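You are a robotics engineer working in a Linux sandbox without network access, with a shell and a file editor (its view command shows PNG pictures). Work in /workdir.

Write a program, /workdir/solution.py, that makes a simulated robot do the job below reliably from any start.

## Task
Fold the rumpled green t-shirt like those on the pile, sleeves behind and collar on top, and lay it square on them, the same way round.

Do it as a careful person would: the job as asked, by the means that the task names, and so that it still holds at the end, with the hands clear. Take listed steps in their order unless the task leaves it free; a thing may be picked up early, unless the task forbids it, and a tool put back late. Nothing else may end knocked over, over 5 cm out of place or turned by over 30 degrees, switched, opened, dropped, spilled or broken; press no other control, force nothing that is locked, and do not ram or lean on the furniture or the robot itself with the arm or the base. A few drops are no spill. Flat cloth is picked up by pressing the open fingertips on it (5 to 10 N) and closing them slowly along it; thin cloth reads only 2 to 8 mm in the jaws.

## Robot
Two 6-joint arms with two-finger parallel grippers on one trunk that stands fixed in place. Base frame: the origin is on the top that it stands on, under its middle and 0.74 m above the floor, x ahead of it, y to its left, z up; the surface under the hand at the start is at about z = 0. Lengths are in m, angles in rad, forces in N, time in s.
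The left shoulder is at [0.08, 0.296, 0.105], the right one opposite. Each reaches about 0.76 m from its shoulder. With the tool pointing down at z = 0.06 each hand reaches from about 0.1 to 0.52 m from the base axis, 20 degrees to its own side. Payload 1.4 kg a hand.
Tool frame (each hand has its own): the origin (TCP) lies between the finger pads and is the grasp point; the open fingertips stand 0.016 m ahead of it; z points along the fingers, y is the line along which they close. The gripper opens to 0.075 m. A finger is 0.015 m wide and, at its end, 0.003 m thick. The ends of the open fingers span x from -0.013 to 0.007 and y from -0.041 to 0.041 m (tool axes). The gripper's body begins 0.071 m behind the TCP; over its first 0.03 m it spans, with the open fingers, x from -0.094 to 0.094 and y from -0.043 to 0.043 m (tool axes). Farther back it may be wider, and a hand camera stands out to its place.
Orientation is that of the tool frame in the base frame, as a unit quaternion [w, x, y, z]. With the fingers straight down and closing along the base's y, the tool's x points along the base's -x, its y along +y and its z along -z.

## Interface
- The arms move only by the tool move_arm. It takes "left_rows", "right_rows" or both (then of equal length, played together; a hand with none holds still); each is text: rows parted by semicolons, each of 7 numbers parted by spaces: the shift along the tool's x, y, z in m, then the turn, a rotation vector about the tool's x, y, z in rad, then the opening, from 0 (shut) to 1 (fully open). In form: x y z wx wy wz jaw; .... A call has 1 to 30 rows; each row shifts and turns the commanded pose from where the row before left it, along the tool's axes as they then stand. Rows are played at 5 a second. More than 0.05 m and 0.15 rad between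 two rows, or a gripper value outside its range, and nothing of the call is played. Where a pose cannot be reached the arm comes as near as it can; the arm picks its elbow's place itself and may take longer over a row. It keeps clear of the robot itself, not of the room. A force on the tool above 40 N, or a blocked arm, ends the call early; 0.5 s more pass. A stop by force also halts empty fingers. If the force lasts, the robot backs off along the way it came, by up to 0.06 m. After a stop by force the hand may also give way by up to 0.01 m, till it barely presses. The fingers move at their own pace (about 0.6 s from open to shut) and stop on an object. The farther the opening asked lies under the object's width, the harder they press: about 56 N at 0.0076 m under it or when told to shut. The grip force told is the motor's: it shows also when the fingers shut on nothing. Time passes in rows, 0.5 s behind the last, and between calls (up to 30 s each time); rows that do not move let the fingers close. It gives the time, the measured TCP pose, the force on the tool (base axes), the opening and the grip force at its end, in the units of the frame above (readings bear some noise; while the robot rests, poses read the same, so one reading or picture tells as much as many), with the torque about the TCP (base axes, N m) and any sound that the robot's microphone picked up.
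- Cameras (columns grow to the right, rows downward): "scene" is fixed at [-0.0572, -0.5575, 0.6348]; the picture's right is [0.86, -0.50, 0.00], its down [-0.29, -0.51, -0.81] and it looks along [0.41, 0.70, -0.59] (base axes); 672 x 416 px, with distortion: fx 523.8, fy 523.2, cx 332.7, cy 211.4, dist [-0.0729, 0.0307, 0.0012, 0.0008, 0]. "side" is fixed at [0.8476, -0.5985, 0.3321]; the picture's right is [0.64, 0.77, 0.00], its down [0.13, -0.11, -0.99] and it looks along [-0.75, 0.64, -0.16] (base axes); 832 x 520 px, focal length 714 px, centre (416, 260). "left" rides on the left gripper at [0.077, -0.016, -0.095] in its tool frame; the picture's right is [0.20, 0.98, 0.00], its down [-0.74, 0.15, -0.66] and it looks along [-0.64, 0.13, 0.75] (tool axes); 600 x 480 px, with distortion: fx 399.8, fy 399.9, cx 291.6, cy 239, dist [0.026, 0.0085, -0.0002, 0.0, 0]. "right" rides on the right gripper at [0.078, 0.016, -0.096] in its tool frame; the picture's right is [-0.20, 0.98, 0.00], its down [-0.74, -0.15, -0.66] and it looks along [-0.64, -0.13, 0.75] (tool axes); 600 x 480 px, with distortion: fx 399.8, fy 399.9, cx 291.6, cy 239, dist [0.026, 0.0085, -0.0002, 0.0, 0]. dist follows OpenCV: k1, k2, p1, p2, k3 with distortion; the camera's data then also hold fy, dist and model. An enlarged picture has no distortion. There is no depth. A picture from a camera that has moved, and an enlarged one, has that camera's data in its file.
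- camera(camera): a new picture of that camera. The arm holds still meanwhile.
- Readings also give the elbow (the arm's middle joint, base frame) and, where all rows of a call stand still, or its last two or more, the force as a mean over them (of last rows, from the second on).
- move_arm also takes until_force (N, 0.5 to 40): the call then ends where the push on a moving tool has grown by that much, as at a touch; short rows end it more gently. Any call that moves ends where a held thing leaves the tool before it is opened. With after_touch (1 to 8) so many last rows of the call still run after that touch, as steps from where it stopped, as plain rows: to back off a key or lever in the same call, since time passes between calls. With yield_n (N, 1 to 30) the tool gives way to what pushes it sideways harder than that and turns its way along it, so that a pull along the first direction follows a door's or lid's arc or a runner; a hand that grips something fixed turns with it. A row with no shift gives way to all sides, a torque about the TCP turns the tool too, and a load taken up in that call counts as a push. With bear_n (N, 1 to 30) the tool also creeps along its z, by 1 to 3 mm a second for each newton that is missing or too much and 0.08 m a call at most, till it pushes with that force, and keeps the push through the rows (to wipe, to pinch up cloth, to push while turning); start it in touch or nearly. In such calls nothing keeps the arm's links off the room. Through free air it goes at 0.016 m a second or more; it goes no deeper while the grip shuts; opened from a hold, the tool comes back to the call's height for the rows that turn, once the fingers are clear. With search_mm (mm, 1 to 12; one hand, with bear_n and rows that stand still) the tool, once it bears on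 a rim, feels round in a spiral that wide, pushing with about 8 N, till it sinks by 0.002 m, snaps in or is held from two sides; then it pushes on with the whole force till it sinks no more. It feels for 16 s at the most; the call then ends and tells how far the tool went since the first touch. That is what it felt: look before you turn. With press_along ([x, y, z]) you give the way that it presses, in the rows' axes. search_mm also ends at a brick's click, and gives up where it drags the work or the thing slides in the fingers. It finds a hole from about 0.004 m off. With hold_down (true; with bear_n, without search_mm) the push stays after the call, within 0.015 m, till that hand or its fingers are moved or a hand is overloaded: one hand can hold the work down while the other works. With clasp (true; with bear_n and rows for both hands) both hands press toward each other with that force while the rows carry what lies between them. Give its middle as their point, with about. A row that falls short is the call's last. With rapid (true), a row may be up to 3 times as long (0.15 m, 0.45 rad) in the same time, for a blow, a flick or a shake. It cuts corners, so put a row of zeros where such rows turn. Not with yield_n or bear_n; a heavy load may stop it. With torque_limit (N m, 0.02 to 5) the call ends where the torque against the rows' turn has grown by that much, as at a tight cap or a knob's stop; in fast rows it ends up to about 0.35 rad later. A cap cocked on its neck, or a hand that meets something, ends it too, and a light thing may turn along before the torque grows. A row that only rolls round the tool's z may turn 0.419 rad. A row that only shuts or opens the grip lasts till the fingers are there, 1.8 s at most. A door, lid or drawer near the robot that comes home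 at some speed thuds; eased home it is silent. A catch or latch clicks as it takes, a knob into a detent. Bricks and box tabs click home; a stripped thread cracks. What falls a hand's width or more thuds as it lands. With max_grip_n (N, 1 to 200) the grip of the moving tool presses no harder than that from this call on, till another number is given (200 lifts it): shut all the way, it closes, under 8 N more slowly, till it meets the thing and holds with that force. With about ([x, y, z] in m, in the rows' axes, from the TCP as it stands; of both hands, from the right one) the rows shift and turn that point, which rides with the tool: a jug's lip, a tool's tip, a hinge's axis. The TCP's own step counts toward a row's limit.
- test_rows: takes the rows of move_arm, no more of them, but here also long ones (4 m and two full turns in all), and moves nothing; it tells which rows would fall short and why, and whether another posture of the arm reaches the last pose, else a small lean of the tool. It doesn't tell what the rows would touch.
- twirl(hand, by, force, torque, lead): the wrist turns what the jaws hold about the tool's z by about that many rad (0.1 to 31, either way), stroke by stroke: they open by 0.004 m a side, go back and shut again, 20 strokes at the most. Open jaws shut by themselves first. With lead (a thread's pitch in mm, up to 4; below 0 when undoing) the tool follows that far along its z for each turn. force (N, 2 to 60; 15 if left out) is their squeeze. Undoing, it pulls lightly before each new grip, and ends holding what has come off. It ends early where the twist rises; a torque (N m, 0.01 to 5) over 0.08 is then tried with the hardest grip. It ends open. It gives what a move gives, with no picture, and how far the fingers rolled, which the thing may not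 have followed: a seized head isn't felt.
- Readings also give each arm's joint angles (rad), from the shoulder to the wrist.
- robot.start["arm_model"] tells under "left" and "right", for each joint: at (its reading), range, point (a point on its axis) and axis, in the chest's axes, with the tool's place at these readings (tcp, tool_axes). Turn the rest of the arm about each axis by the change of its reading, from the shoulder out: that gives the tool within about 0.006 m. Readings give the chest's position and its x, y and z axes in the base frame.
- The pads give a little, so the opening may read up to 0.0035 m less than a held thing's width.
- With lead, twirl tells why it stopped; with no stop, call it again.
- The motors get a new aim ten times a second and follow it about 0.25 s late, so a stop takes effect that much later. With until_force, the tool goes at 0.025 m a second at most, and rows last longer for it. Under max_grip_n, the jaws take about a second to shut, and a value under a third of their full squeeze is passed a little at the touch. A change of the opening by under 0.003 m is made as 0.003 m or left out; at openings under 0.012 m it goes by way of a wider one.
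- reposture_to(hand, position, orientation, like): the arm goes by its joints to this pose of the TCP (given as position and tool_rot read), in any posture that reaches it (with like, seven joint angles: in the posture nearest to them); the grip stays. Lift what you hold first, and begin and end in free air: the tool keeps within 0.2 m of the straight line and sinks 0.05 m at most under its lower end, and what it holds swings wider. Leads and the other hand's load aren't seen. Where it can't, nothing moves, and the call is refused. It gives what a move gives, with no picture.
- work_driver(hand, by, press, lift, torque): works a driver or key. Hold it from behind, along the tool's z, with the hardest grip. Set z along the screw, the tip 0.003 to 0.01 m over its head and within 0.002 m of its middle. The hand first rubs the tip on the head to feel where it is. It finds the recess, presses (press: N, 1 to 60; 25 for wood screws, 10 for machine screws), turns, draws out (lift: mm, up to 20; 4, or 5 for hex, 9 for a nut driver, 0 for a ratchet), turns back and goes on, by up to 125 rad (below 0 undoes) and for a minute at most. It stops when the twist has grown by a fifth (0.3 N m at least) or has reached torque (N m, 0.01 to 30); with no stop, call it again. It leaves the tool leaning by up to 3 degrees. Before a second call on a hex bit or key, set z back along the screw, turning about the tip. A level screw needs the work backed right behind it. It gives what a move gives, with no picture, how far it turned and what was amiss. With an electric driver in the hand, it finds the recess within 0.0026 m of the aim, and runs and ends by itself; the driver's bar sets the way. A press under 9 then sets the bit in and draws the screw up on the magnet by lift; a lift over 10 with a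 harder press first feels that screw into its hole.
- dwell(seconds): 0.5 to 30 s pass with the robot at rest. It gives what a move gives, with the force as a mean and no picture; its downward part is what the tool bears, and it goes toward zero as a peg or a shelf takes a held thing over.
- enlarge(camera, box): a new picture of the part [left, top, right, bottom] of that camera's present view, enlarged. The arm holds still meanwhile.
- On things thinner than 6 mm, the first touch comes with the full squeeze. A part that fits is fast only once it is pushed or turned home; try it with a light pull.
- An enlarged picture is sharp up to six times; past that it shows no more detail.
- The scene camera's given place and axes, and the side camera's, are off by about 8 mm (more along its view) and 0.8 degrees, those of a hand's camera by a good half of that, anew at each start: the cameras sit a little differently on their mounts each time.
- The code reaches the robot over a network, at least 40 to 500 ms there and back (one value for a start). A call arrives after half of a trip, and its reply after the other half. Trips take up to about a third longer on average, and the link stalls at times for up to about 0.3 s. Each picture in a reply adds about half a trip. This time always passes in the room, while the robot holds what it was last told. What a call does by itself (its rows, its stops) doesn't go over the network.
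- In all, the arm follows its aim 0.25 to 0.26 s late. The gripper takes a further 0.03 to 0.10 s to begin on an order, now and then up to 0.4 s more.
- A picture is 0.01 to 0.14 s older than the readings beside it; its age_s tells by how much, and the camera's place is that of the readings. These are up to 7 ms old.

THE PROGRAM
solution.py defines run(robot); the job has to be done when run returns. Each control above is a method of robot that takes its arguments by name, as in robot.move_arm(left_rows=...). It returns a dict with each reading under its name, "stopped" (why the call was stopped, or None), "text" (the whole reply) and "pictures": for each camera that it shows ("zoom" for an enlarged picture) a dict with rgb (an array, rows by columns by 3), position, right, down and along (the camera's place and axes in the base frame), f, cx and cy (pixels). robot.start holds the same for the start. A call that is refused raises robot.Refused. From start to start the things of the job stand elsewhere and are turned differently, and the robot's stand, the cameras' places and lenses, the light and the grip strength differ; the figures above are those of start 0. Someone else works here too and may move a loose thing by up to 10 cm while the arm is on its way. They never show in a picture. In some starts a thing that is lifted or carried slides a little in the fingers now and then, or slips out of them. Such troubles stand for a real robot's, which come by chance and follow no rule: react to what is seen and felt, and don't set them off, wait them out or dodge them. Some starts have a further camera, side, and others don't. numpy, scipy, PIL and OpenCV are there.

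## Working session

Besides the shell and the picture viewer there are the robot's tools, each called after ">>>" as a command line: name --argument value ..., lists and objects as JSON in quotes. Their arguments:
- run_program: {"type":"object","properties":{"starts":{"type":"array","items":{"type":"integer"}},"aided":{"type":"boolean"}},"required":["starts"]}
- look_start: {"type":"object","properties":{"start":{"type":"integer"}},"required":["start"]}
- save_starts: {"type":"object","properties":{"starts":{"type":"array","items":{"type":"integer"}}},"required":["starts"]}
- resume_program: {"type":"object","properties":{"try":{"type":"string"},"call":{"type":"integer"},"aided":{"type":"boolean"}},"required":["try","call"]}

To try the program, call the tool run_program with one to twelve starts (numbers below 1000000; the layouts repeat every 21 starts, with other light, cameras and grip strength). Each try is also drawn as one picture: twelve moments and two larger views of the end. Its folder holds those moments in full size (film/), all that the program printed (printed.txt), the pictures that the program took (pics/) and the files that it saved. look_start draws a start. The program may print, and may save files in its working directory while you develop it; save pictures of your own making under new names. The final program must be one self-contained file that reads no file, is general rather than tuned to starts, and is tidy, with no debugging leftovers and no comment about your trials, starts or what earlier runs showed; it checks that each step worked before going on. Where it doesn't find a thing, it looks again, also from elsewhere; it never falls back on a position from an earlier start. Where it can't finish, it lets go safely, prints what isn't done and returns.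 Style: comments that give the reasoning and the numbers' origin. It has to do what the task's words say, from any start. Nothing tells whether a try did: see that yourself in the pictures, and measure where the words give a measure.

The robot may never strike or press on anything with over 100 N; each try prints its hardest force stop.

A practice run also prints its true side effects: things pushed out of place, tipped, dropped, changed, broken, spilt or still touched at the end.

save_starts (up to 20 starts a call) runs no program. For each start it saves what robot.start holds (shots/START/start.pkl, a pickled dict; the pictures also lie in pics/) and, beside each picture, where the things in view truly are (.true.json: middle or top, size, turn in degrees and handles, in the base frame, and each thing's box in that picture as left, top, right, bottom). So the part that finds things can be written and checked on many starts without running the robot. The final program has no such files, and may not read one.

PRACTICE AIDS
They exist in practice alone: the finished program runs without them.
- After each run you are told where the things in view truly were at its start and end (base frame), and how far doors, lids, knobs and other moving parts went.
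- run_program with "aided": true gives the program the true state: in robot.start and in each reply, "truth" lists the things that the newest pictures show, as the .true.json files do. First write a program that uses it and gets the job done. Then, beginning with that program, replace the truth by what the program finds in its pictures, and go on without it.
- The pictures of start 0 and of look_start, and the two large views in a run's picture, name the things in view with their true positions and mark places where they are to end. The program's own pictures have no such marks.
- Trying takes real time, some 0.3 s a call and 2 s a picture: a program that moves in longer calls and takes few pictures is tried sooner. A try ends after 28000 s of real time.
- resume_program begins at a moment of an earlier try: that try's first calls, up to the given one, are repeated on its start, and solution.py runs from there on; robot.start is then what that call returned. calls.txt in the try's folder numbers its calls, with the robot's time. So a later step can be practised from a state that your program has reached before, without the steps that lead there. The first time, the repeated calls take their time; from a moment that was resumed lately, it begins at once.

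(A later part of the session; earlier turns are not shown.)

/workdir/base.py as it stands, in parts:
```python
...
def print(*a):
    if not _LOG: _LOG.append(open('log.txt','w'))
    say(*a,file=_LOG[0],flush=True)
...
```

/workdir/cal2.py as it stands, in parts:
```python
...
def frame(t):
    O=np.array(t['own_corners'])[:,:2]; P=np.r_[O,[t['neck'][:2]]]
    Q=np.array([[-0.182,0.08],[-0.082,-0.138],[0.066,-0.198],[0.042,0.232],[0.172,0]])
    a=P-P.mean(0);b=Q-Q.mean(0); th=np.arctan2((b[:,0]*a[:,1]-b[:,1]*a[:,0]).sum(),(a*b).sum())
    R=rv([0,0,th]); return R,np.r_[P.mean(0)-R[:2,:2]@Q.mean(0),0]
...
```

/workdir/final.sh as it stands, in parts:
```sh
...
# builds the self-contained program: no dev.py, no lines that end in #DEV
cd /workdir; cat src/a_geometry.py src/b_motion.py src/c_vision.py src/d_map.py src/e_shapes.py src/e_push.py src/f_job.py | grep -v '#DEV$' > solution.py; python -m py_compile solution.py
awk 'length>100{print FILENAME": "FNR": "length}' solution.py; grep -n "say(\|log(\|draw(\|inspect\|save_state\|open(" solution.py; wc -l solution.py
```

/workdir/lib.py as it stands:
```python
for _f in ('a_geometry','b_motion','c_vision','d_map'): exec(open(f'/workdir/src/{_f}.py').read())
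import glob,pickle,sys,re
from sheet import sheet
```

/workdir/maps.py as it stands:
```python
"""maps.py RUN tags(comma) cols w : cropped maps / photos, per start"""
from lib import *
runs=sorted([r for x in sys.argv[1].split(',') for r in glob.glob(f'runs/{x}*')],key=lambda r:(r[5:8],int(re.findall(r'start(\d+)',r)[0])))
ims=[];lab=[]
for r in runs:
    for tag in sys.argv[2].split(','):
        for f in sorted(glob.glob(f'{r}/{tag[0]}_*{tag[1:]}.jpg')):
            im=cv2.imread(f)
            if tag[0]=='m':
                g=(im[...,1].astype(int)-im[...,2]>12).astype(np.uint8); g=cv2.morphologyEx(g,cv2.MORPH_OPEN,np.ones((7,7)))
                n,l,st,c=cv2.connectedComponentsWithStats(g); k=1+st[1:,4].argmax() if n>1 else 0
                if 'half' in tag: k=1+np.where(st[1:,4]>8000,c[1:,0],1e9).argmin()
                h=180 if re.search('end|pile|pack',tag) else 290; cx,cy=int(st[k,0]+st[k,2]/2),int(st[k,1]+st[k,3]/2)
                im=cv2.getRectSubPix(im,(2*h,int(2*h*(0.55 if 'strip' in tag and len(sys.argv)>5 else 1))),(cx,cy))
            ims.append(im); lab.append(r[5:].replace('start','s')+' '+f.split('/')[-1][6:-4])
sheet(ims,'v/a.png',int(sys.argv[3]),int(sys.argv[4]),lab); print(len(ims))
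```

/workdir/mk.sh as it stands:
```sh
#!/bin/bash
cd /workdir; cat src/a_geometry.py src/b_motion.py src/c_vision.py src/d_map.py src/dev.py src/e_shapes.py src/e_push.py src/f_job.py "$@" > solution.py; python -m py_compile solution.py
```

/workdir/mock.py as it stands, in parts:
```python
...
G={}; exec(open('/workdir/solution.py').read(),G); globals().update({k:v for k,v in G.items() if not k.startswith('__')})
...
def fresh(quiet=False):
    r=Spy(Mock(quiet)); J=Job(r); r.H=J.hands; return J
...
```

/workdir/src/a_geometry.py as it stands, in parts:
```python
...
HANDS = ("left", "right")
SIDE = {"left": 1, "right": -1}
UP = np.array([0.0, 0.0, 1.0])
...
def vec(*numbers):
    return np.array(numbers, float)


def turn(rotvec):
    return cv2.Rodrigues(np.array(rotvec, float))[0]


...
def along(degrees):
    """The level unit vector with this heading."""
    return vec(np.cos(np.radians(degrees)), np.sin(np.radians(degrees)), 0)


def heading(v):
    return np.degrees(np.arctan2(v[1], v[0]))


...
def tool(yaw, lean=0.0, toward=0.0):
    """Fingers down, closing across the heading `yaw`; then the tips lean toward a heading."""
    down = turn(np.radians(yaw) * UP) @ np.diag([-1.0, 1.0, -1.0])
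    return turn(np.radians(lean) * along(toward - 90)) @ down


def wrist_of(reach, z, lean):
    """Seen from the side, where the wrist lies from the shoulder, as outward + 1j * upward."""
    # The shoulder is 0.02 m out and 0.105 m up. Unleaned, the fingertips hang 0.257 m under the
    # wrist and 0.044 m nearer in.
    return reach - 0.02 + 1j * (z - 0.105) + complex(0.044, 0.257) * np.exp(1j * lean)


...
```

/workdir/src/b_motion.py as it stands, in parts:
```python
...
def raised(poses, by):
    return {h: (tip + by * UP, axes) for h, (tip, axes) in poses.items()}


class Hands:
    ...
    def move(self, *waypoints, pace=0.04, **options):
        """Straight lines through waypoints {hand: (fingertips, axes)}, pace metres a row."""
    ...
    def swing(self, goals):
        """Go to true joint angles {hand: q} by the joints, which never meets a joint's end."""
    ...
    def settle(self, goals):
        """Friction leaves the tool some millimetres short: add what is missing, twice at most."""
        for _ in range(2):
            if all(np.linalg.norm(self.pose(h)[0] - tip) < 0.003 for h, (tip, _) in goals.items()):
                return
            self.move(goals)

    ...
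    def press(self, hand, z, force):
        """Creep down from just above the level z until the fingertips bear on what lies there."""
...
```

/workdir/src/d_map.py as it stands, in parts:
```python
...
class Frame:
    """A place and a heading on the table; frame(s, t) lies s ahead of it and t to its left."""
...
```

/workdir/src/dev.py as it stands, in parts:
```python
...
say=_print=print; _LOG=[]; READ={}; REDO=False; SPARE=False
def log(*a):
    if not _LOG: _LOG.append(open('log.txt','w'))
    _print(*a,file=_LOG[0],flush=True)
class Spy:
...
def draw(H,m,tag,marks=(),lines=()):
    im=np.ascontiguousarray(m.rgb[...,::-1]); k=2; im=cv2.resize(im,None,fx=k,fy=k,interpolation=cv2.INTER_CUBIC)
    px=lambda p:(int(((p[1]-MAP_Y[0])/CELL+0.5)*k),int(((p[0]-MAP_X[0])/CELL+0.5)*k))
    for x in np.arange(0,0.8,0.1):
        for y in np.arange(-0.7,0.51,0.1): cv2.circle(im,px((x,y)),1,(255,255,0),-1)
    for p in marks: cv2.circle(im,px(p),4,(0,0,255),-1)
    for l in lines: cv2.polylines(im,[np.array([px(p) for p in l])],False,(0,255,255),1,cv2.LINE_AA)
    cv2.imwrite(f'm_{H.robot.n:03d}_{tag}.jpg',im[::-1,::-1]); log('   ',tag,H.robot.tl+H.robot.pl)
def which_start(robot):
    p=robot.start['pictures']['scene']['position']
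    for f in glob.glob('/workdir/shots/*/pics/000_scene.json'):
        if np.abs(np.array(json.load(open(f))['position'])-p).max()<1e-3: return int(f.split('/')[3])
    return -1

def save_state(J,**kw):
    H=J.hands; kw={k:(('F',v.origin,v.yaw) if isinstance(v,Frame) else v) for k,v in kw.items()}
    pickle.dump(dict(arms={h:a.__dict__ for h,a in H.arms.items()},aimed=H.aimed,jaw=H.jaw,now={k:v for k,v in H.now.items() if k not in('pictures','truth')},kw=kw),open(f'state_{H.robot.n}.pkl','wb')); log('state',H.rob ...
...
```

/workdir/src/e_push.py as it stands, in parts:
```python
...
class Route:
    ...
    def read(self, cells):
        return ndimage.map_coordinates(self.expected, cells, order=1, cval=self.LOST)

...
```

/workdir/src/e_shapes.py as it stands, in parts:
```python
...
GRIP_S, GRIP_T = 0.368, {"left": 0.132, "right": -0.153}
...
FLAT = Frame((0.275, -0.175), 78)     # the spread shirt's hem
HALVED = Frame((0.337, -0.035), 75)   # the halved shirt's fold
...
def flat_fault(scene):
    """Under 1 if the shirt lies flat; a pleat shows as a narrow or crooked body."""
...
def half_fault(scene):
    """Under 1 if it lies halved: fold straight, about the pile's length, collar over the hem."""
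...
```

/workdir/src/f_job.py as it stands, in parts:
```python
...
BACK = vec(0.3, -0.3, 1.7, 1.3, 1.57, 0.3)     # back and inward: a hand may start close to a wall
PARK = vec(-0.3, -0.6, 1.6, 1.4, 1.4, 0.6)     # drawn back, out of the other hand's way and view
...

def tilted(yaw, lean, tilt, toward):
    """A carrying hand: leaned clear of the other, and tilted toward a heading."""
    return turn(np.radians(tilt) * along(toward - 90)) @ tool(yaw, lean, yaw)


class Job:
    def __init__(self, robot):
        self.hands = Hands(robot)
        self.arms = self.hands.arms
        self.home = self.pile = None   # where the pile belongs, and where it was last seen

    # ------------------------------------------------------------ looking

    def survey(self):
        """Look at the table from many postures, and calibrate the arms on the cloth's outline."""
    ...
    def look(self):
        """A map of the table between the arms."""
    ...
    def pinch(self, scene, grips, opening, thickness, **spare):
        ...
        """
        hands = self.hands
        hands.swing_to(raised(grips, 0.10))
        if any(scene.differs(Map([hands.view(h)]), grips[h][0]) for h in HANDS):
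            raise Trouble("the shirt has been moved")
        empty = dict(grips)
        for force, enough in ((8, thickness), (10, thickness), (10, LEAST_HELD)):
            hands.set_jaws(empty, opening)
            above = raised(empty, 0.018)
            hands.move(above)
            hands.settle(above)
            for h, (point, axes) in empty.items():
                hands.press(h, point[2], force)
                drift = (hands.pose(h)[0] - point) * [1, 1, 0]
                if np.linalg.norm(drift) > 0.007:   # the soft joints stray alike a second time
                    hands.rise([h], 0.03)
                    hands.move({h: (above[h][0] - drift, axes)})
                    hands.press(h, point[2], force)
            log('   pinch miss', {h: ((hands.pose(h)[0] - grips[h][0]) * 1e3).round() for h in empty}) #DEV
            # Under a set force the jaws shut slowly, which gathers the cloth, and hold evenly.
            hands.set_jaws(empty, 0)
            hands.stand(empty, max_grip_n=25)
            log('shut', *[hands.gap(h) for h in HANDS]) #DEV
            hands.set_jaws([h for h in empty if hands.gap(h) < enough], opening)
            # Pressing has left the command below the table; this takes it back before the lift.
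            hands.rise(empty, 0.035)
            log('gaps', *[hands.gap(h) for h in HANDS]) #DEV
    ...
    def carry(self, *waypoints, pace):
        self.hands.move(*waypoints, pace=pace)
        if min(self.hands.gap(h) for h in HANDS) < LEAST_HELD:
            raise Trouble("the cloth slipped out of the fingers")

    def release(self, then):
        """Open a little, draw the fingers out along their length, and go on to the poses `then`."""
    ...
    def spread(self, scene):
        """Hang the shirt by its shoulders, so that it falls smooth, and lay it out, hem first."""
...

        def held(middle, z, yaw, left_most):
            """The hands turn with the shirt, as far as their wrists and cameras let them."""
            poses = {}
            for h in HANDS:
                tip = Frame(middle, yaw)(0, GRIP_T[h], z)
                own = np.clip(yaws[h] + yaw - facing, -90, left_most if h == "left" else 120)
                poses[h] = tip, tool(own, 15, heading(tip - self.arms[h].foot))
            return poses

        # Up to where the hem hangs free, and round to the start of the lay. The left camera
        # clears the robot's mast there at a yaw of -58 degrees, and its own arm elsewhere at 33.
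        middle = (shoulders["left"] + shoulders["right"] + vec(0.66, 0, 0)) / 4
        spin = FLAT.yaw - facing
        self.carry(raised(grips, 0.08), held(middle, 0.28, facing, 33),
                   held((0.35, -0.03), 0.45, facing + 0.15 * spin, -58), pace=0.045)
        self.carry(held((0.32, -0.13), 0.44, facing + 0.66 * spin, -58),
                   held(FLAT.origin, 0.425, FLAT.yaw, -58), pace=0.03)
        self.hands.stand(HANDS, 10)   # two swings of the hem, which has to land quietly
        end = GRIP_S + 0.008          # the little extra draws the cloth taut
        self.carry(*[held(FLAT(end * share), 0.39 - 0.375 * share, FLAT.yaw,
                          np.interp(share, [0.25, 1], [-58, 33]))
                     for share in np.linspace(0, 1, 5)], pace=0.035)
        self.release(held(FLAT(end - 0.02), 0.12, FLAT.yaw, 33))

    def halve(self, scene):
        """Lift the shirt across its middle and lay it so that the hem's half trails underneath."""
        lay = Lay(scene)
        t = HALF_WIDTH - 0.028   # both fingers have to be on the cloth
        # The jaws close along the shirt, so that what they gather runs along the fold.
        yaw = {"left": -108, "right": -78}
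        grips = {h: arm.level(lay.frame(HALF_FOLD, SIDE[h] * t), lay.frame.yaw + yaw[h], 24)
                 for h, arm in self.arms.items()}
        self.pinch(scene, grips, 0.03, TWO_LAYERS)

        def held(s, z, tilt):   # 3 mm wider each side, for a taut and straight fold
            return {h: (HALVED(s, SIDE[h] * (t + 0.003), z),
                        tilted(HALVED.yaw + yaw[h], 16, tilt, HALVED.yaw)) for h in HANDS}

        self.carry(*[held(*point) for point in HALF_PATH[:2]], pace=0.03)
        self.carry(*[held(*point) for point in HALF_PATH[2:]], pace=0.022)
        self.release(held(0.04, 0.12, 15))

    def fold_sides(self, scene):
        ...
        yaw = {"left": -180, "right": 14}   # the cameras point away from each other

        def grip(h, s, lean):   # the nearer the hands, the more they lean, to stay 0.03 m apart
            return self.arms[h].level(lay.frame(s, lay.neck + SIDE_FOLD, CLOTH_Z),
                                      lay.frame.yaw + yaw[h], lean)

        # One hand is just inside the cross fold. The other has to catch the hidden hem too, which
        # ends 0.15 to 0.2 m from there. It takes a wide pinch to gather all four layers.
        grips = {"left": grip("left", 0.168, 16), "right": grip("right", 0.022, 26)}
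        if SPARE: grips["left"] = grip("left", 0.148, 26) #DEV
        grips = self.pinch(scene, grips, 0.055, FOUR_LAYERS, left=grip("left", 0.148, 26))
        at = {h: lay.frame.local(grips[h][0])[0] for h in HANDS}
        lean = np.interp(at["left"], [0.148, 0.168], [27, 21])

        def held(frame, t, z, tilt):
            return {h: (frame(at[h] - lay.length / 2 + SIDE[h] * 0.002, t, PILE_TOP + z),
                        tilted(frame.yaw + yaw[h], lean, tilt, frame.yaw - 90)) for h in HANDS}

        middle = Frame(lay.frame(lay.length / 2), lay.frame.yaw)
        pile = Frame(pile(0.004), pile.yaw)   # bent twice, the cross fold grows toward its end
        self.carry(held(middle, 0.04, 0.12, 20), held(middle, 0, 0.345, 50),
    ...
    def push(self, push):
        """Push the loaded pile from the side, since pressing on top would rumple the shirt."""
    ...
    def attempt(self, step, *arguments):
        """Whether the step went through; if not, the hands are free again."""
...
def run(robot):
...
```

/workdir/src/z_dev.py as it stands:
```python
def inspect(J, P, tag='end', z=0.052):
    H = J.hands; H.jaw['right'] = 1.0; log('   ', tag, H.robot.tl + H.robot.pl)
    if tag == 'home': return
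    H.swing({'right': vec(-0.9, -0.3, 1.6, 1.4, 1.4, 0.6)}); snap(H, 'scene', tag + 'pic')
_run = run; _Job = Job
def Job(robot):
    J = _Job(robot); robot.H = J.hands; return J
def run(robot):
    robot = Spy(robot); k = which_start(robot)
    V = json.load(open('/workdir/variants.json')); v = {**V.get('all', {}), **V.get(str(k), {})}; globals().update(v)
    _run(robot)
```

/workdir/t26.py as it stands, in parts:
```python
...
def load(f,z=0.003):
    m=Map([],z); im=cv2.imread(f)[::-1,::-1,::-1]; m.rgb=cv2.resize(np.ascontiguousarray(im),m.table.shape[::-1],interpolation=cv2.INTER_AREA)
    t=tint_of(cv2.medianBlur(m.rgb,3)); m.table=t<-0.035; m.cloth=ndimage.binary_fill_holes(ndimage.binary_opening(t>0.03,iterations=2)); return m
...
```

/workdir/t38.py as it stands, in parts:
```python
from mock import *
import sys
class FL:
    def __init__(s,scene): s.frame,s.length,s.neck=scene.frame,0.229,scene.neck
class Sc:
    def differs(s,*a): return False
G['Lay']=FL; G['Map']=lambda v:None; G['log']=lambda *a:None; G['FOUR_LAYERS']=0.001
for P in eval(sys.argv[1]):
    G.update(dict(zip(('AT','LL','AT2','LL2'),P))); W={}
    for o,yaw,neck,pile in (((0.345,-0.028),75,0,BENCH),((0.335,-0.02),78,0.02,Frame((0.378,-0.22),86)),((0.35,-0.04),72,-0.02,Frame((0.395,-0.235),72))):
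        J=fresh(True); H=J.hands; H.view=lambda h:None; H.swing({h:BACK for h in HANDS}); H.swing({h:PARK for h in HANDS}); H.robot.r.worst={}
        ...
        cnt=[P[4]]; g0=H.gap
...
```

View /workdir/v/a.png

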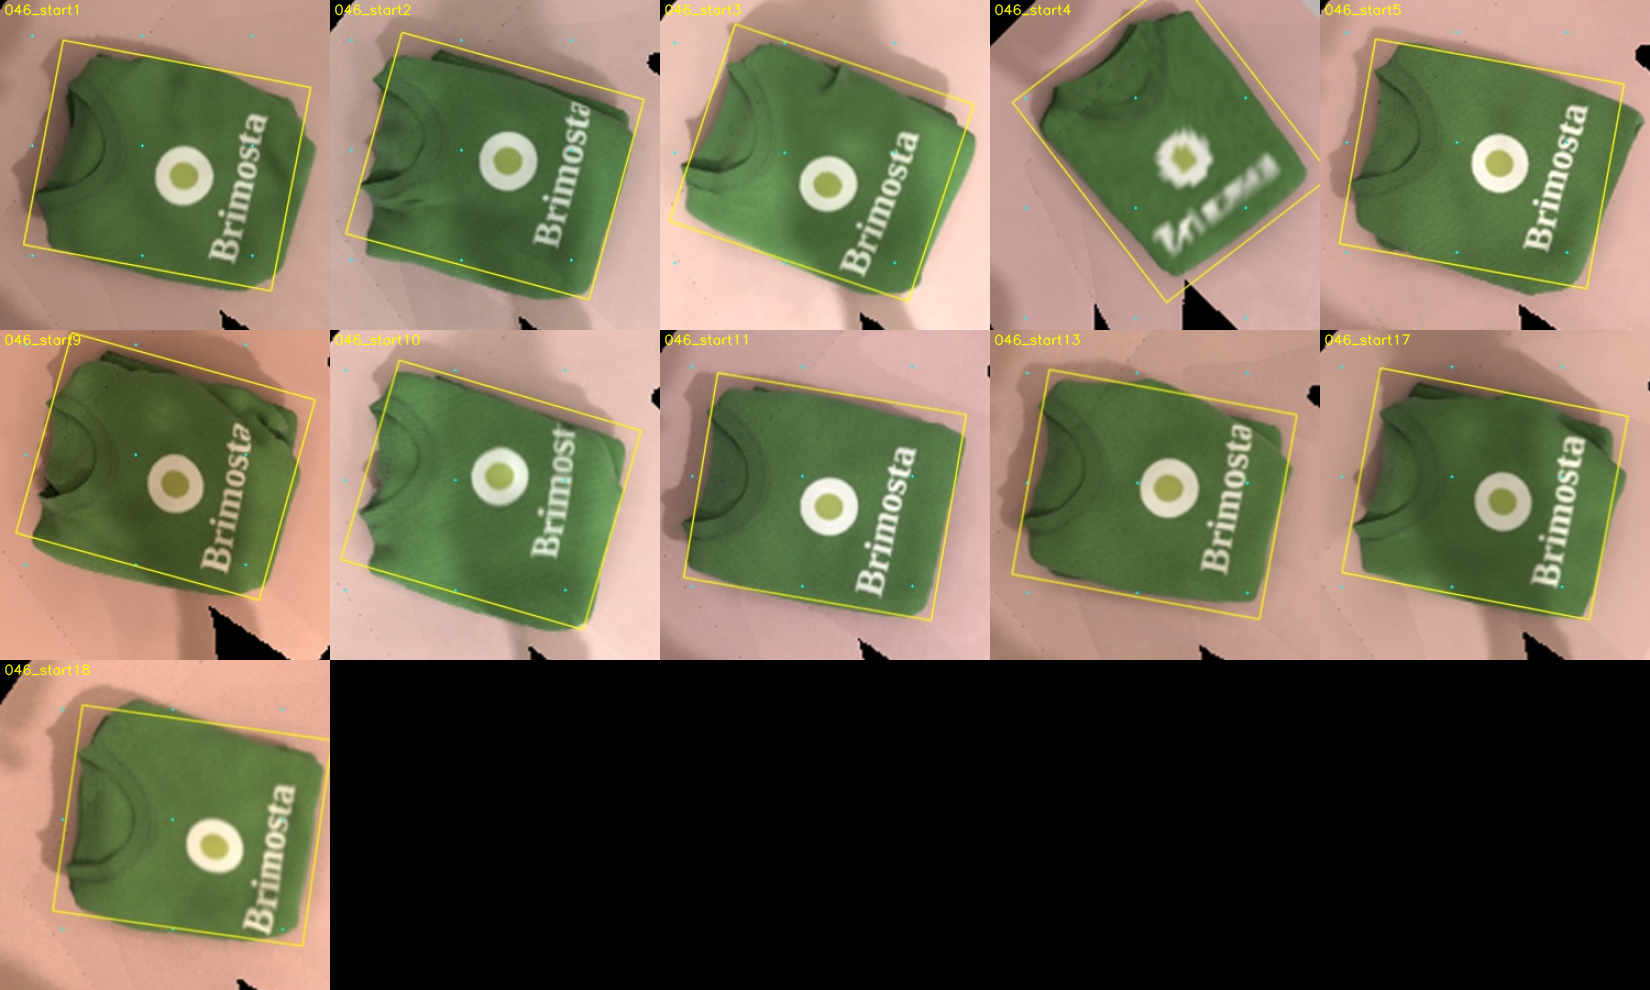

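```bash
cd /workdir; cp -r src keep/src_046; cat src/z_half.py; python - <<'E'
s=open('src/f_job.py').read()
old=s[s.index("            above = raised(empty, 0.018)\n"):s.index("            log('   pinch miss'")]
new='''            # On its way down a leaning hand creeps forward, by 0.005 m at a lean of 25 degrees.
            above = {h: (point - 0.012 * axes[:, 2] * [1, 1, 0] + 0.018 * UP, axes)
                     for h, (point, axes) in empty.items()}
            hands.move(above)
            hands.settle(above)
            for h, (point, _) in empty.items():
                hands.press(h, point[2], force)
'''
s=s.replace(old,new)
old=s[s.index("        def held(middle, z, yaw, left_most):"):s.index("        # Up to where the hem hangs free")]
new='''        def held(middle, z, yaw, left_most, left_tilt=0):
            """The hands turn with the shirt, as far as their wrists and cameras let them."""
            poses = {}
            for h, most, tilt in (("left", left_most, left_tilt), ("right", 120, 0)):
                tip = Frame(middle, yaw)(0, GRIP_T[h], z)
                axes = tool(np.clip(yaws[h] + yaw - facing, -90, most), 15,
                            heading(tip - self.arms[h].foot))
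                poses[h] = tip, tilted(axes, tilt, yaw)
            return poses

'''
s=s.replace(old,new)
old=s[s.index("        self.carry(*[held(FLAT(end * share)"):s.index("    def halve(self, scene):")]
new='''        # Tilted forward, a hand holds the shoulder's edge up, which else is dragged under as it
        # lands. The right hand, far out, leans that way already.
        self.carry(*[held(FLAT(end * share), 0.39 - 0.375 * share, FLAT.yaw,
                          np.interp(share, [0.25, 1], [-58, 33]),
                          np.interp(share, [T0, 0.75], [0, TILT]))
                     for share in np.linspace(0, 1, 5)], pace=0.035)
        self.release(held(FLAT(end - 0.02), 0.12, FLAT.yaw, 33))

'''
s=s.replace(old,new)
old=s[s.index("def tilted("):s.index("class Job:")]
new='''def tilted(axes, tilt, toward):
    """A hand's axes with the fingertips tilted toward a heading."""
    return turn(np.radians(tilt) * along(toward - 90)) @ axes


'''
s=s.replace(old,new)
s=s.replace('''            return {h: (HALVED(s, SIDE[h] * (t + 0.003), z),
                        tilted(HALVED.yaw + yaw[h], 16, tilt, HALVED.yaw)) for h in HANDS}''','''            return {h: (HALVED(s, SIDE[h] * (t + 0.003), z),
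                        tilted(leaning(HALVED.yaw + yaw[h], 16), tilt, HALVED.yaw)) for h in HANDS}''')
s=s.replace('''                        tilted(frame.yaw + yaw[h], lean, tilt, frame.yaw - 90)) for h in HANDS}''','''                        tilted(leaning(frame.yaw + yaw[h], lean), tilt, frame.yaw - 90))
                    for h in HANDS}''')
open('src/f_job.py','w').write(s)
E
grep -n "tool(" src/*.py | grep -v "^src/[x-z]\|^src/g_\|e_job"
```

```text
def probe(J, tag):
    H = J.hands; snap(H, 'scene side', tag); T = H.robot.truth
    f = lambda p: (HALVED.local(np.array(p)) * 1e3).round().astype(int).tolist()
    say(tag, 'hem', *[f(p) for p in T['own_corners'][:2]], 'neck', f(T['neck']), 'tips', *[f(H.pose(h)[0])[::2] for h in HANDS])
def halve(self, scene):
    lay = Lay(scene); t = HALF_WIDTH - 0.028; yaw = {"left": -108, "right": -78}
    grips = {h: arm.level(lay.frame(HALF_FOLD, SIDE[h] * t), lay.frame.yaw + yaw[h], 24) for h, arm in self.arms.items()}
    self.pinch(scene, grips, 0.03, TWO_LAYERS)
    def held(s, z, tilt):
        return {h: (HALVED(s, SIDE[h] * (t + 0.003), z), tilted(HALVED.yaw + yaw[h], tilt, HALVED.yaw)) for h in HANDS}
    for k, part in enumerate(PARTS):
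        if part == 'p': probe(self, f'k{k}')
        elif isinstance(part, int): self.hands.stand(HANDS, part)
        else: self.carry(*[held(*point) for point in part[1:]], pace=part[0])
    self.release(held(0.04, 0.12, 15))
def run(robot):
    robot = Spy(robot); k = which_start(robot)
    V = json.load(open('/workdir/variants.json')); v = {**V.get('all', {}), **V.get(str(k), {})}; globals().update(v); say(v.get('NAME'))
    J = Job(robot); robot.H = J.hands
    scene = J.survey(); J.attempt(J.spread, scene); scene = J.look(); draw(J.hands, scene, 'spread'); flat_fault(scene)
    J.attempt(halve, J, scene); scene = J.look(); draw(J.hands, scene, 'halve'); half_fault(scene); probe(J, 'end'); save_state(J)
src/a_geometry.py:59:def tool(yaw, lean=0.0, toward=0.0):
src/a_geometry.py:128:            axes = tool(yaw, lean + outward * more, yaw)
src/f_job.py:73:                    hands.swing_to({h: (vec(x, SIDE[h] * y, z), tool(yaw, lean, yaw))})
src/f_job.py:220:                axes = tool(np.clip(yaws[h] + yaw - facing, -90, most), 15,
src/f_job.py:324:        axes = tool(out - spin / 2, np.interp(nearest, [0.27, 0.36], [0, 18]), out - spin / 2)
src/f_job.py:339:        way = [{"right": (vec(tip.real, tip.imag, 0), tool(yaw, push.lean, yaw))}
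```

```bash
cd /workdir; python - <<'E'
a=open('src/a_geometry.py').read()
old=a[a.index("def tool("):a.index("def wrist_of")]
new='''def tilted(axes, tilt, toward):
    """A hand's axes with its fingertips tilted toward a heading."""
    return turn(np.radians(tilt) * along(toward - 90)) @ axes


def tool(yaw, lean=0.0):
    """Fingers down and closing across the heading `yaw`; their tips lean toward that heading."""
    return tilted(turn(np.radians(yaw) * UP) @ np.diag([-1.0, 1.0, -1.0]), lean, yaw)


'''
a=a.replace(old,new).replace("tool(yaw, lean + outward * more, yaw)","tool(yaw, lean + outward * more)")
open('src/a_geometry.py','w').write(a)
s=open('src/f_job.py').read()
s=s.replace(s[s.index("def tilted("):s.index("class Job:")],'')
s=s.replace("tool(yaw, lean, yaw)","tool(yaw, lean)").replace("leaning(","tool(")
s=s.replace('''                axes = tool(np.clip(yaws[h] + yaw - facing, -90, most), 15,
                            heading(tip - self.arms[h].foot))
                poses[h] = tip, tilted(axes, tilt, yaw)''','''                axes = tool(np.clip(yaws[h] + yaw - facing, -90, most))
                axes = tilted(axes, 15, heading(tip - self.arms[h].foot))
                poses[h] = tip, tilted(axes, tilt, yaw)''')
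s=s.replace("[0, 18]), out - spin / 2)","[0, 18]))").replace("tool(yaw, push.lean, yaw)","tool(yaw, push.lean)")
s=s.replace('''                        tilted(tool(frame.yaw + yaw[h], lean), tilt, frame.yaw - 90))
                    for h in HANDS}''','''                        tilted(tool(frame.yaw + yaw[h], lean), tilt, frame.yaw - 90))
                    for h in HANDS}''')
s=s.replace('''grip("left", 0.168, 16), "right": grip("right", 0.022, 26)}''','''grip("left", 0.168, LL), "right": grip("right", 0.025, LR)}''').replace('left=grip("left", 0.148, 26)','left=grip("left", 0.15, LL2)').replace('grips["left"] = grip("left", 0.148, 26)','grips["left"] = grip("left", 0.15, LL2)').replace("[0.148, 0.168], [27, 21]","[0.15, 0.168], [27, 22]")
open('src/f_job.py','w').write(s)
E
./mk.sh src/z_dev.py; sed -i "s/('AT','LL','AT2','LL2')/('LL','LR','LL2')/; s/P\[4\]/P[3]/" t38.py; python t38.py "[(22,22,30,0),(24,21,30,0),(26,20,30,0),(22,22,30,2),(22,22,33,2),(22,20,33,2)]"
cat > t43.py <<'E'
from mock import *
import sys
class Sc:
    def differs(s,*a): return False
G['Map']=lambda v:None; G['log']=lambda *a:None
for P in eval(sys.argv[1]):
    G.update(dict(zip(('T0','TILT'),P))); W={}
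    for L,facing,span in (((0.28,0.17),28,.25),((0.44,0.0),-26,.25),((0.24,0.22),38,.25),((0.224,0.22),78,.285),((0.36,-0.02),-19,.25)):
        J=fresh(True); H=J.hands; H.view=lambda h:None; H.swing({h:BACK for h in HANDS}); H.swing({h:PARK for h in HANDS}); H.robot.r.worst={}
        G['find_shoulders']=lambda s:{'left':vec(*L,0),'right':vec(*L,0)+span*along(facing-90)}
        J.spread(Sc())
        for k,v in H.robot.r.worst.items(): W[k]=min(W.get(k,(9,'')),v)
    print(P,{k:(round(v[0]*1e3),v[1]) for k,v in W.items() if k not in('w0','s0')})
E
python t43.py "[(.25,0),(.25,25),(.25,35),(0,30)]"
```

```text
(22, 22, 30, 0) {'ik': (0, 'l'), 'elbow': (838, 'l'), 'arms': (35, 'body/body'), 'w45': (39, 'lcam'), 's45': (110, 'lelbow'), 'table': (31, 'lfinger'), 'mast': (78, 'lfore'), 'self': (44, 'r')}
(24, 21, 30, 0) {'ik': (0, 'l'), 'elbow': (838, 'l'), 'arms': (37, 'body/body'), 'w45': (36, 'lcam'), 's45': (110, 'lelbow'), 'table': (31, 'lfinger'), 'mast': (78, 'lfore'), 'self': (44, 'r')}
(26, 20, 30, 0) {'ik': (0, 'l'), 'elbow': (838, 'l'), 'arms': (39, 'body/body'), 'w45': (33, 'lcam'), 's45': (111, 'lelbow'), 'table': (30, 'lfinger'), 'mast': (78, 'lfore'), 'self': (44, 'r')}
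(22, 22, 30, 2) {'ik': (0, 'l'), 'elbow': (878, 'l'), 'arms': (35, 'body/body'), 'w45': (39, 'lcam'), 's45': (110, 'lelbow'), 'table': (28, 'lfinger'), 'mast': (80, 'lfore'), 'self': (45, 'r')}
(22, 22, 33, 2) {'ik': (0, 'l'), 'elbow': (878, 'l'), 'arms': (35, 'body/body'), 'w45': (39, 'lcam'), 's45': (110, 'lelbow'), 'table': (27, 'lfinger'), 'mast': (80, 'lfore'), 'self': (45, 'r')}
(22, 20, 33, 2) {'ik': (0, 'l'), 'elbow': (878, 'l'), 'arms': (31, 'body/body'), 'w45': (39, 'lcam'), 's45': (110, 'lelbow'), 'table': (27, 'lfinger'), 'mast': (80, 'lfore'), 'self': (45, 'r')}
(0.25, 0) {'jump': (-194, 'r'), 'ik': (0, 'r'), 'elbow': (879, 'l'), 'arms': (63, 'w2/w1'), 'w45': (47, 'lbody'), 's45': (75, 'lelbow'), 'table': (7, 'rbody'), 'mast': (35, 'lcam'), 'self': (23, 'l')}
(0.25, 25) {'jump': (-194, 'r'), 'ik': (0, 'r'), 'elbow': (879, 'l'), 'arms': (47, 'w2/fore'), 'w45': (47, 'lbody'), 's45': (75, 'lelbow'), 'table': (7, 'rbody'), 'mast': (35, 'lcam'), 'self': (29, 'l')}
(0.25, 35) {'jump': (-185, 'r'), 'ik': (0, 'r'), 'elbow': (879, 'r'), 'arms': (41, 'w2/fore'), 'w45': (47, 'lbody'), 's45': (75, 'lelbow'), 'table': (7, 'rbody'), 'mast': (35, 'lcam'), 'self': (29, 'l')}
(0, 30) {'jump': (-185, 'r'), 'ik': (0, 'r'), 'elbow': (879, 'r'), 'arms': (41, 'w2/fore'), 'w45': (47, 'lbody'), 's45': (75, 'lelbow'), 'table': (7, 'rbody'), 'mast': (35, 'lcam'), 'self': (29, 'l')}
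```

```bash
cd /workdir; python - <<'E'
import json
s=open('src/f_job.py').read()
s=s.replace("0.168, LL)","0.168, 22)").replace("0.025, LR)","0.025, 22)").replace("0.15, LL2)","0.15, 30)").replace("[T0, 0.75]","[0.25, 0.75]")
open('src/f_job.py','w').write(s)
open('src/z_half.py','w').write('''def run(robot):
    robot = Spy(robot); k = which_start(robot)
    V = json.load(open('/workdir/variants.json')); v = {**V.get('all', {}), **V.get(str(k), {})}; globals().update(v); say(v)
    J = Job(robot); robot.H = J.hands
    scene = J.survey(); save_state(J); J.attempt(J.spread, scene); scene = J.look(); draw(J.hands, scene, 'spread'); flat_fault(scene)
    J.attempt(J.halve, scene); scene = J.look(); draw(J.hands, scene, 'halve'); half_fault(scene)
''')
json.dump({"all":{"TILT":25},**{str(k):{"TILT":36} for k in (21,23,38,25,31,9)}},open('variants.json','w'))
E
./mk.sh src/z_half.py
```

```text
(no output)
```

>>> run_program --starts '[0,2,17,4,10,18,21,23,38,25,31,9]' --aided true

```text
start 0: the program ran to its end; ended at 153 s after 82 calls; force stops 0; side effects: none; picture: runs/047_start0/film.png
truly, at the start (base frame, m): green t-shirt middle [0.252, 0.024, 0.009], its own corners (two of the hem, then the upper outer ends) [[0.054, 0.009, 0.002], [0.245, -0.136, 0.002], [0.403, -0.12, 0.002], [0.18, 0.248, 0.003]], the middle of its top edge [0.404, 0.105, 0.002], 64% lying open; folded green t-shirt middle [0.506, -0.296, 0.031], turned -44.0 degrees; folded green t-shirt middle [0.519, -0.294, 0.01], turned -46.0 degrees
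truly, at the end (base frame, m): green t-shirt middle [0.366, 0.087, 0.009], its own corners (two of the hem, then the upper outer ends) [[0.276, 0.19, 0.001], [0.544, 0.116, 0.008], [0.526, 0.051, 0.001], [0.198, 0.141, 0.001]], the middle of its top edge [0.384, 0.202, 0.006], 50% lying open; folded green t-shirt middle [0.506, -0.296, 0.031], turned -44.0 degrees; folded green t-shirt middle [0.519, -0.294, 0.01], turned -46.0 degrees
{'TILT': 25}
flat 0.0063 0.418
half 0.0056 0.224 0.002 0.0092

start 2: the program ran to its end; ended at 157 s after 83 calls; force stops 0; side effects: none; picture: runs/047_start2/film.png
truly, at the start (base frame, m): green t-shirt middle [0.291, -0.058, 0.009], its own corners (two of the hem, then the upper outer ends) [[0.174, 0.104, 0.002], [0.151, -0.135, 0.002], [0.247, -0.262, 0.002], [0.444, 0.121, 0.003]], the middle of its top edge [0.44, -0.145, 0.002], 63% lying open; folded green t-shirt middle [0.248, -0.467, 0.031], turned -89.0 degrees; folded green t-shirt middle [0.259, -0.474, 0.01], turned -91.0 degrees
truly, at the end (base frame, m): green t-shirt middle [0.365, 0.071, 0.008], its own corners (two of the hem, then the upper outer ends) [[0.253, 0.155, 0.002], [0.502, 0.104, 0.001], [0.542, 0.018, 0.001], [0.182, 0.134, 0.001]], the middle of its top edge [0.413, 0.184, 0.006], 51% lying open; folded green t-shirt middle [0.248, -0.467, 0.031], turned -89.0 degrees; folded green t-shirt middle [0.259, -0.474, 0.01], turned -91.0 degrees
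{'TILT': 25}
flat 0.0018 0.419
half 0.0056 0.23 -0.016 0.0085

start 17: the program ran to its end; ended at 166 s after 81 calls; force stops 0; side effects: none; picture: runs/047_start17/film.png
truly, at the start (base frame, m): green t-shirt middle [0.279, -0.172, 0.009], its own corners (two of the hem, then the upper outer ends) [[0.107, -0.072, 0.002], [0.182, -0.3, 0.002], [0.322, -0.377, 0.002], [0.347, 0.054, 0.003]], the middle of its top edge [0.45, -0.191, 0.002], 64% lying open; folded green t-shirt middle [0.198, -0.517, 0.031], turned -89.0 degrees
truly, at the end (base frame, m): green t-shirt middle [0.374, 0.061, 0.008], its own corners (two of the hem, then the upper outer ends) [[0.255, 0.168, 0.001], [0.523, 0.093, 0.002], [0.527, 0.026, 0.001], [0.187, 0.116, 0.001]], the middle of its top edge [0.409, 0.169, 0.006], 50% lying open; folded green t-shirt middle [0.198, -0.517, 0.031], turned -89.0 degrees; folded green t-shirt middle [0.209, -0.524, 0.01], turned -91.0 degrees
{'TILT': 25}
flat 0.0036 0.426
half 0.0035 0.224 -0.004 0.0122

start 4: the program ran to its end; ended at 146 s after 81 calls; force stops 0; side effects: none; picture: runs/047_start4/film.png
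truly, at the start (base frame, m): green t-shirt middle [0.243, 0.03, 0.009], its own corners (two of the hem, then the upper outer ends) [[0.047, 0.069, 0.002], [0.193, -0.122, 0.002], [0.349, -0.15, 0.002], [0.233, 0.265, 0.003]], the middle of its top edge [0.41, 0.068, 0.002], 63% lying open; folded green t-shirt middle [0.541, -0.331, 0.031], turned -44.0 degrees; folded green t-shirt middle [0.554, -0.329, 0.01], turned -46.0 degrees
truly, at the end (base frame, m): green t-shirt middle [0.348, 0.072, 0.007], its own corners (two of the hem, then the upper outer ends) [[0.218, 0.196, 0.002], [0.506, 0.105, 0.01], [0.511, 0.046, 0.001], [0.193, 0.166, 0.001]], the middle of its top edge [0.385, 0.188, 0.003], 53% lying open; folded green t-shirt middle [0.541, -0.331, 0.031], turned -44.0 degrees; folded green t-shirt middle [0.554, -0.329, 0.01], turned -46.0 degrees
{'TILT': 25}
flat 0.0012 0.435
half 0.004 0.235 0.002 0.0103

start 10: the program ran to its end; ended at 160 s after 85 calls; force stops 0; side effects: none; picture: runs/047_start10/film.png
truly, at the start (base frame, m): green t-shirt middle [0.291, 0.029, 0.009], its own corners (two of the hem, then the upper outer ends) [[0.136, 0.155, 0.002], [0.176, -0.082, 0.002], [0.302, -0.179, 0.002], [0.392, 0.242, 0.003]], the middle of its top edge [0.457, -0.016, 0.002], 64% lying open; folded green t-shirt middle [0.298, -0.417, 0.031], turned -89.0 degrees; folded green t-shirt middle [0.309, -0.424, 0.01], turned -91.0 degrees
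truly, at the end (base frame, m): green t-shirt middle [0.354, 0.066, 0.007], its own corners (two of the hem, then the upper outer ends) [[0.218, 0.177, 0.002], [0.532, 0.101, 0.002], [0.534, 0.035, 0.001], [0.201, 0.134, 0.001]], the middle of its top edge [0.387, 0.186, 0.004], 52% lying open; folded green t-shirt middle [0.298, -0.417, 0.031], turned -89.0 degrees; folded green t-shirt middle [0.309, -0.424, 0.01], turned -91.0 degrees
{'TILT': 25}
flat 0.0017 0.43
half 0.0041 0.236 0.004 0.0127

start 18: the program ran to its end; ended at 151 s after 83 calls; force stops 0; side effects: none; picture: runs/047_start18/film.png
truly, at the start (base frame, m): green t-shirt middle [0.208, -0.052, 0.009], its own corners (two of the hem, then the upper outer ends) [[0.009, -0.068, 0.002], [0.202, -0.212, 0.002], [0.36, -0.195, 0.002], [0.134, 0.172, 0.003]], the middle of its top edge [0.359, 0.031, 0.002], 63% lying open; folded green t-shirt middle [0.506, -0.296, 0.031], turned -44.0 degrees; folded green t-shirt middle [0.519, -0.294, 0.01], turned -46.0 degrees
truly, at the end (base frame, m): green t-shirt middle [0.372, 0.045, 0.011], its own corners (two of the hem, then the upper outer ends) [[0.26, 0.136, 0.004], [0.569, 0.075, 0.007], [0.553, -0.029, 0.001], [0.199, 0.094, 0.001]], the middle of its top edge [0.404, 0.137, 0.025], 49% lying open; folded green t-shirt middle [0.506, -0.296, 0.031], turned -44.0 degrees; folded green t-shirt middle [0.519, -0.294, 0.01], turned -46.0 degrees
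{'TILT': 25}
flat 0.0061 0.408
half 0.0061 0.208 -0.006 0.0025

start 21: the program ran to its end; ended at 166 s after 83 calls; force stops 0; side effects: none; picture: runs/047_start21/film.png
truly, at the start (base frame, m): green t-shirt middle [0.252, 0.024, 0.009], its own corners (two of the hem, then the upper outer ends) [[0.054, 0.009, 0.002], [0.245, -0.136, 0.002], [0.403, -0.12, 0.002], [0.18, 0.248, 0.003]], the middle of its top edge [0.404, 0.105, 0.002], 64% lying open; folded green t-shirt middle [0.506, -0.296, 0.031], turned -44.0 degrees; folded green t-shirt middle [0.519, -0.294, 0.01], turned -46.0 degrees
truly, at the end (base frame, m): green t-shirt middle [0.369, 0.073, 0.008], its own corners (two of the hem, then the upper outer ends) [[0.229, 0.2, 0.002], [0.495, 0.118, 0.001], [0.514, 0.029, 0.001], [0.168, 0.127, 0.003]], the middle of its top edge [0.407, 0.172, 0.007], 50% lying open; folded green t-shirt middle [0.506, -0.296, 0.031], turned -44.0 degrees; folded green t-shirt middle [0.519, -0.294, 0.01], turned -46.0 degrees
{'TILT': 36}
flat 0.0076 0.396
half 0.007 0.213 -0.014 0.0036

start 23: the program ran to its end; ended at 174 s after 98 calls; force stops 0; side effects: none; picture: runs/047_start23/film.png
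truly, at the start (base frame, m): green t-shirt middle [0.291, -0.058, 0.009], its own corners (two of the hem, then the upper outer ends) [[0.174, 0.104, 0.002], [0.151, -0.135, 0.002], [0.247, -0.262, 0.002], [0.444, 0.121, 0.003]], the middle of its top edge [0.44, -0.145, 0.002], 63% lying open; folded green t-shirt middle [0.248, -0.467, 0.031], turned -89.0 degrees; folded green t-shirt middle [0.259, -0.474, 0.01], turned -91.0 degrees
truly, at the end (base frame, m): green t-shirt middle [0.371, 0.07, 0.01], its own corners (two of the hem, then the upper outer ends) [[0.251, 0.166, 0.002], [0.518, 0.114, 0.002], [0.539, 0.043, 0.001], [0.217, 0.105, 0.001]], the middle of its top edge [0.407, 0.177, 0.003], 49% lying open; folded green t-shirt middle [0.248, -0.467, 0.031], turned -89.0 degrees; folded green t-shirt middle [0.259, -0.474, 0.01], turned -91.0 degrees
{'TILT': 36}
flat 0.0033 0.419
half 0.0028 0.213 0.0 0.009

start 38: the program ran to its end; ended at 147 s after 80 calls; force stops 0; side effects: none; picture: runs/047_start38/film.png
truly, at the start (base frame, m): green t-shirt middle [0.279, -0.172, 0.009], its own corners (two of the hem, then the upper outer ends) [[0.107, -0.072, 0.002], [0.182, -0.3, 0.002], [0.322, -0.377, 0.002], [0.347, 0.054, 0.003]], the middle of its top edge [0.45, -0.191, 0.002], 64% lying open; folded green t-shirt middle [0.198, -0.517, 0.031], turned -89.0 degrees
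truly, at the end (base frame, m): green t-shirt middle [0.376, 0.062, 0.008], its own corners (two of the hem, then the upper outer ends) [[0.245, 0.182, 0.009], [0.555, 0.091, 0.002], [0.556, 0.004, 0.001], [0.256, 0.148, 0.006]], the middle of its top edge [0.418, 0.173, 0.002], 50% lying open; folded green t-shirt middle [0.198, -0.517, 0.031], turned -89.0 degrees; folded green t-shirt middle [0.209, -0.524, 0.01], turned -91.0 degrees
{'TILT': 36}
flat 0.0019 0.428
half 0.0028 0.224 0.0 0.0099

start 25: the program ran to its end; ended at 180 s after 85 calls; force stops 0; side effects: none; picture: runs/047_start25/film.png
truly, at the start (base frame, m): green t-shirt middle [0.243, 0.03, 0.009], its own corners (two of the hem, then the upper outer ends) [[0.047, 0.069, 0.002], [0.193, -0.122, 0.002], [0.349, -0.15, 0.002], [0.233, 0.265, 0.003]], the middle of its top edge [0.41, 0.068, 0.002], 63% lying open; folded green t-shirt middle [0.541, -0.331, 0.031], turned -44.0 degrees; folded green t-shirt middle [0.554, -0.329, 0.01], turned -46.0 degrees
truly, at the end (base frame, m): green t-shirt middle [0.349, 0.073, 0.01], its own corners (two of the hem, then the upper outer ends) [[0.236, 0.137, 0.002], [0.523, 0.118, 0.011], [0.521, 0.042, 0.001], [0.188, 0.126, 0.001]], the middle of its top edge [0.379, 0.191, 0.002], 51% lying open; folded green t-shirt middle [0.541, -0.331, 0.031], turned -44.0 degrees; folded green t-shirt middle [0.554, -0.329, 0.01], turned -46.0 degrees
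{'TILT': 36}
flat 0.0025 0.424
half 0.0047 0.231 0.004 0.0109

start 31: the program ran to its end; ended at 154 s after 84 calls; force stops 0; side effects: none; picture: runs/047_start31/film.png
truly, at the start (base frame, m): green t-shirt middle [0.291, 0.029, 0.009], its own corners (two of the hem, then the upper outer ends) [[0.136, 0.155, 0.002], [0.176, -0.082, 0.002], [0.302, -0.179, 0.002], [0.392, 0.242, 0.003]], the middle of its top edge [0.457, -0.016, 0.002], 64% lying open; folded green t-shirt middle [0.298, -0.417, 0.031], turned -89.0 degrees; folded green t-shirt middle [0.309, -0.424, 0.01], turned -91.0 degrees
truly, at the end (base frame, m): green t-shirt middle [0.357, 0.067, 0.008], its own corners (two of the hem, then the upper outer ends) [[0.226, 0.18, 0.01], [0.528, 0.109, 0.005], [0.521, 0.022, 0.001], [0.192, 0.157, 0.001]], the middle of its top edge [0.392, 0.184, 0.002], 51% lying open; folded green t-shirt middle [0.298, -0.417, 0.031], turned -89.0 degrees; folded green t-shirt middle [0.309, -0.424, 0.01], turned -91.0 degrees
{'TILT': 36}
flat 0.0028 0.427
half 0.005 0.235 -0.002 0.0123

start 9: the program ran to its end; ended at 167 s after 85 calls; force stops 0; side effects: none; picture: runs/047_start9/film.png
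truly, at the start (base frame, m): green t-shirt middle [0.221, -0.092, 0.009], its own corners (two of the hem, then the upper outer ends) [[0.087, 0.056, 0.002], [0.09, -0.184, 0.002], [0.199, -0.3, 0.002], [0.354, 0.102, 0.003]], the middle of its top edge [0.378, -0.162, 0.002], 64% lying open; folded green t-shirt middle [0.198, -0.517, 0.031], turned -89.0 degrees; folded green t-shirt middle [0.209, -0.524, 0.01], turned -91.0 degrees
truly, at the end (base frame, m): green t-shirt middle [0.362, 0.066, 0.008], its own corners (two of the hem, then the upper outer ends) [[0.245, 0.207, 0.002], [0.52, 0.106, 0.006], [0.531, 0.036, 0.001], [0.196, 0.138, 0.001]], the middle of its top edge [0.394, 0.175, 0.002], 50% lying open; folded green t-shirt middle [0.198, -0.517, 0.031], turned -89.0 degrees; folded green t-shirt middle [0.209, -0.524, 0.01], turned -91.0 degrees
{'TILT': 36}
flat 0.0035 0.414
half 0.0028 0.22 0.004 0.0123
```

```bash
cd /workdir; python t41.py 047; python maps.py 047 mspread,mhalve 6 320
```

```text
0 047_start0   facing   28 L [0.28 0.17] rel yaw  -45   45 gaps 3.5 2.2 miss  6.3 reach [402, 421, 408, 413, 400] dpeak    8 hemw 295 hemz 4,2 open 0.95
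0 047_start21  facing   28 L [0.29 0.17] rel yaw  -45   45 gaps 3.2 2.2 miss  7.6 reach [376, 387, 388, 392, 395] dpeak   -5 hemw 298 hemz 12,2 open 0.92
2 047_start2   facing  -26 L [0.43 0.01] rel yaw  -45   45 gaps 2.1 3.6 miss  1.8 reach [399, 417, 404, 420, 408] dpeak   -3 hemw 307 hemz 2,10 open 0.94
2 047_start23  facing  -26 L [0.43 0.  ] rel yaw  -45   45 gaps 2.1 3.6 miss  3.3 reach [395, 414, 406, 421, 408] dpeak   -7 hemw 306 hemz 2,10 open 0.95
4 047_start25  facing   16 L [0.33 0.17] rel yaw  -45   45 gaps 3.5 2.1 miss  2.5 reach [404, 425, 411, 420, 405] dpeak    5 hemw 313 hemz 12,2 open 0.94
4 047_start4   facing   16 L [0.33 0.17] rel yaw  -45   45 gaps 3.0 2.2 miss  1.2 reach [411, 435, 423, 431, 414] dpeak    4 hemw 322 hemz 6,2 open 0.97
9 047_start9   facing  -20 L [ 0.36 -0.02] rel yaw  -45   75 gaps 3.4 2.4 miss  3.5 reach [380, 404, 403, 412, 402] dpeak   -8 hemw 320 hemz 2,4 open 0.91
10 047_start10  facing  -11 L [0.42 0.13] rel yaw  -45   45 gaps 3.1 3.4 miss  1.7 reach [404, 430, 417, 430, 407] dpeak    0 hemw 322 hemz 2,4 open 0.96
10 047_start31  facing  -11 L [0.42 0.13] rel yaw  -45   45 gaps 2.2 3.5 miss  2.8 reach [405, 423, 414, 423, 408] dpeak    0 hemw 315 hemz 2,13 open 0.93
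17 047_start17  facing   -1 L [ 0.39 -0.05] rel yaw  -45   45 gaps 3.5 3.5 miss  3.6 reach [399, 424, 415, 422, 399] dpeak    2 hemw 326 hemz 3,2 open 0.95
17 047_start38  facing   -1 L [ 0.39 -0.05] rel yaw  -45   45 gaps 2.1 3.0 miss  1.9 reach [405, 427, 415, 427, 408] dpeak    0 hemw 320 hemz 2,13 open 0.94
18 047_start18  facing   36 L [0.22 0.12] rel yaw  -45   45 gaps 2.2 2.2 miss  6.1 reach [395, 402, 397, 407, 389] dpeak   -5 hemw 314 hemz 2,2 open 0.94
24
```

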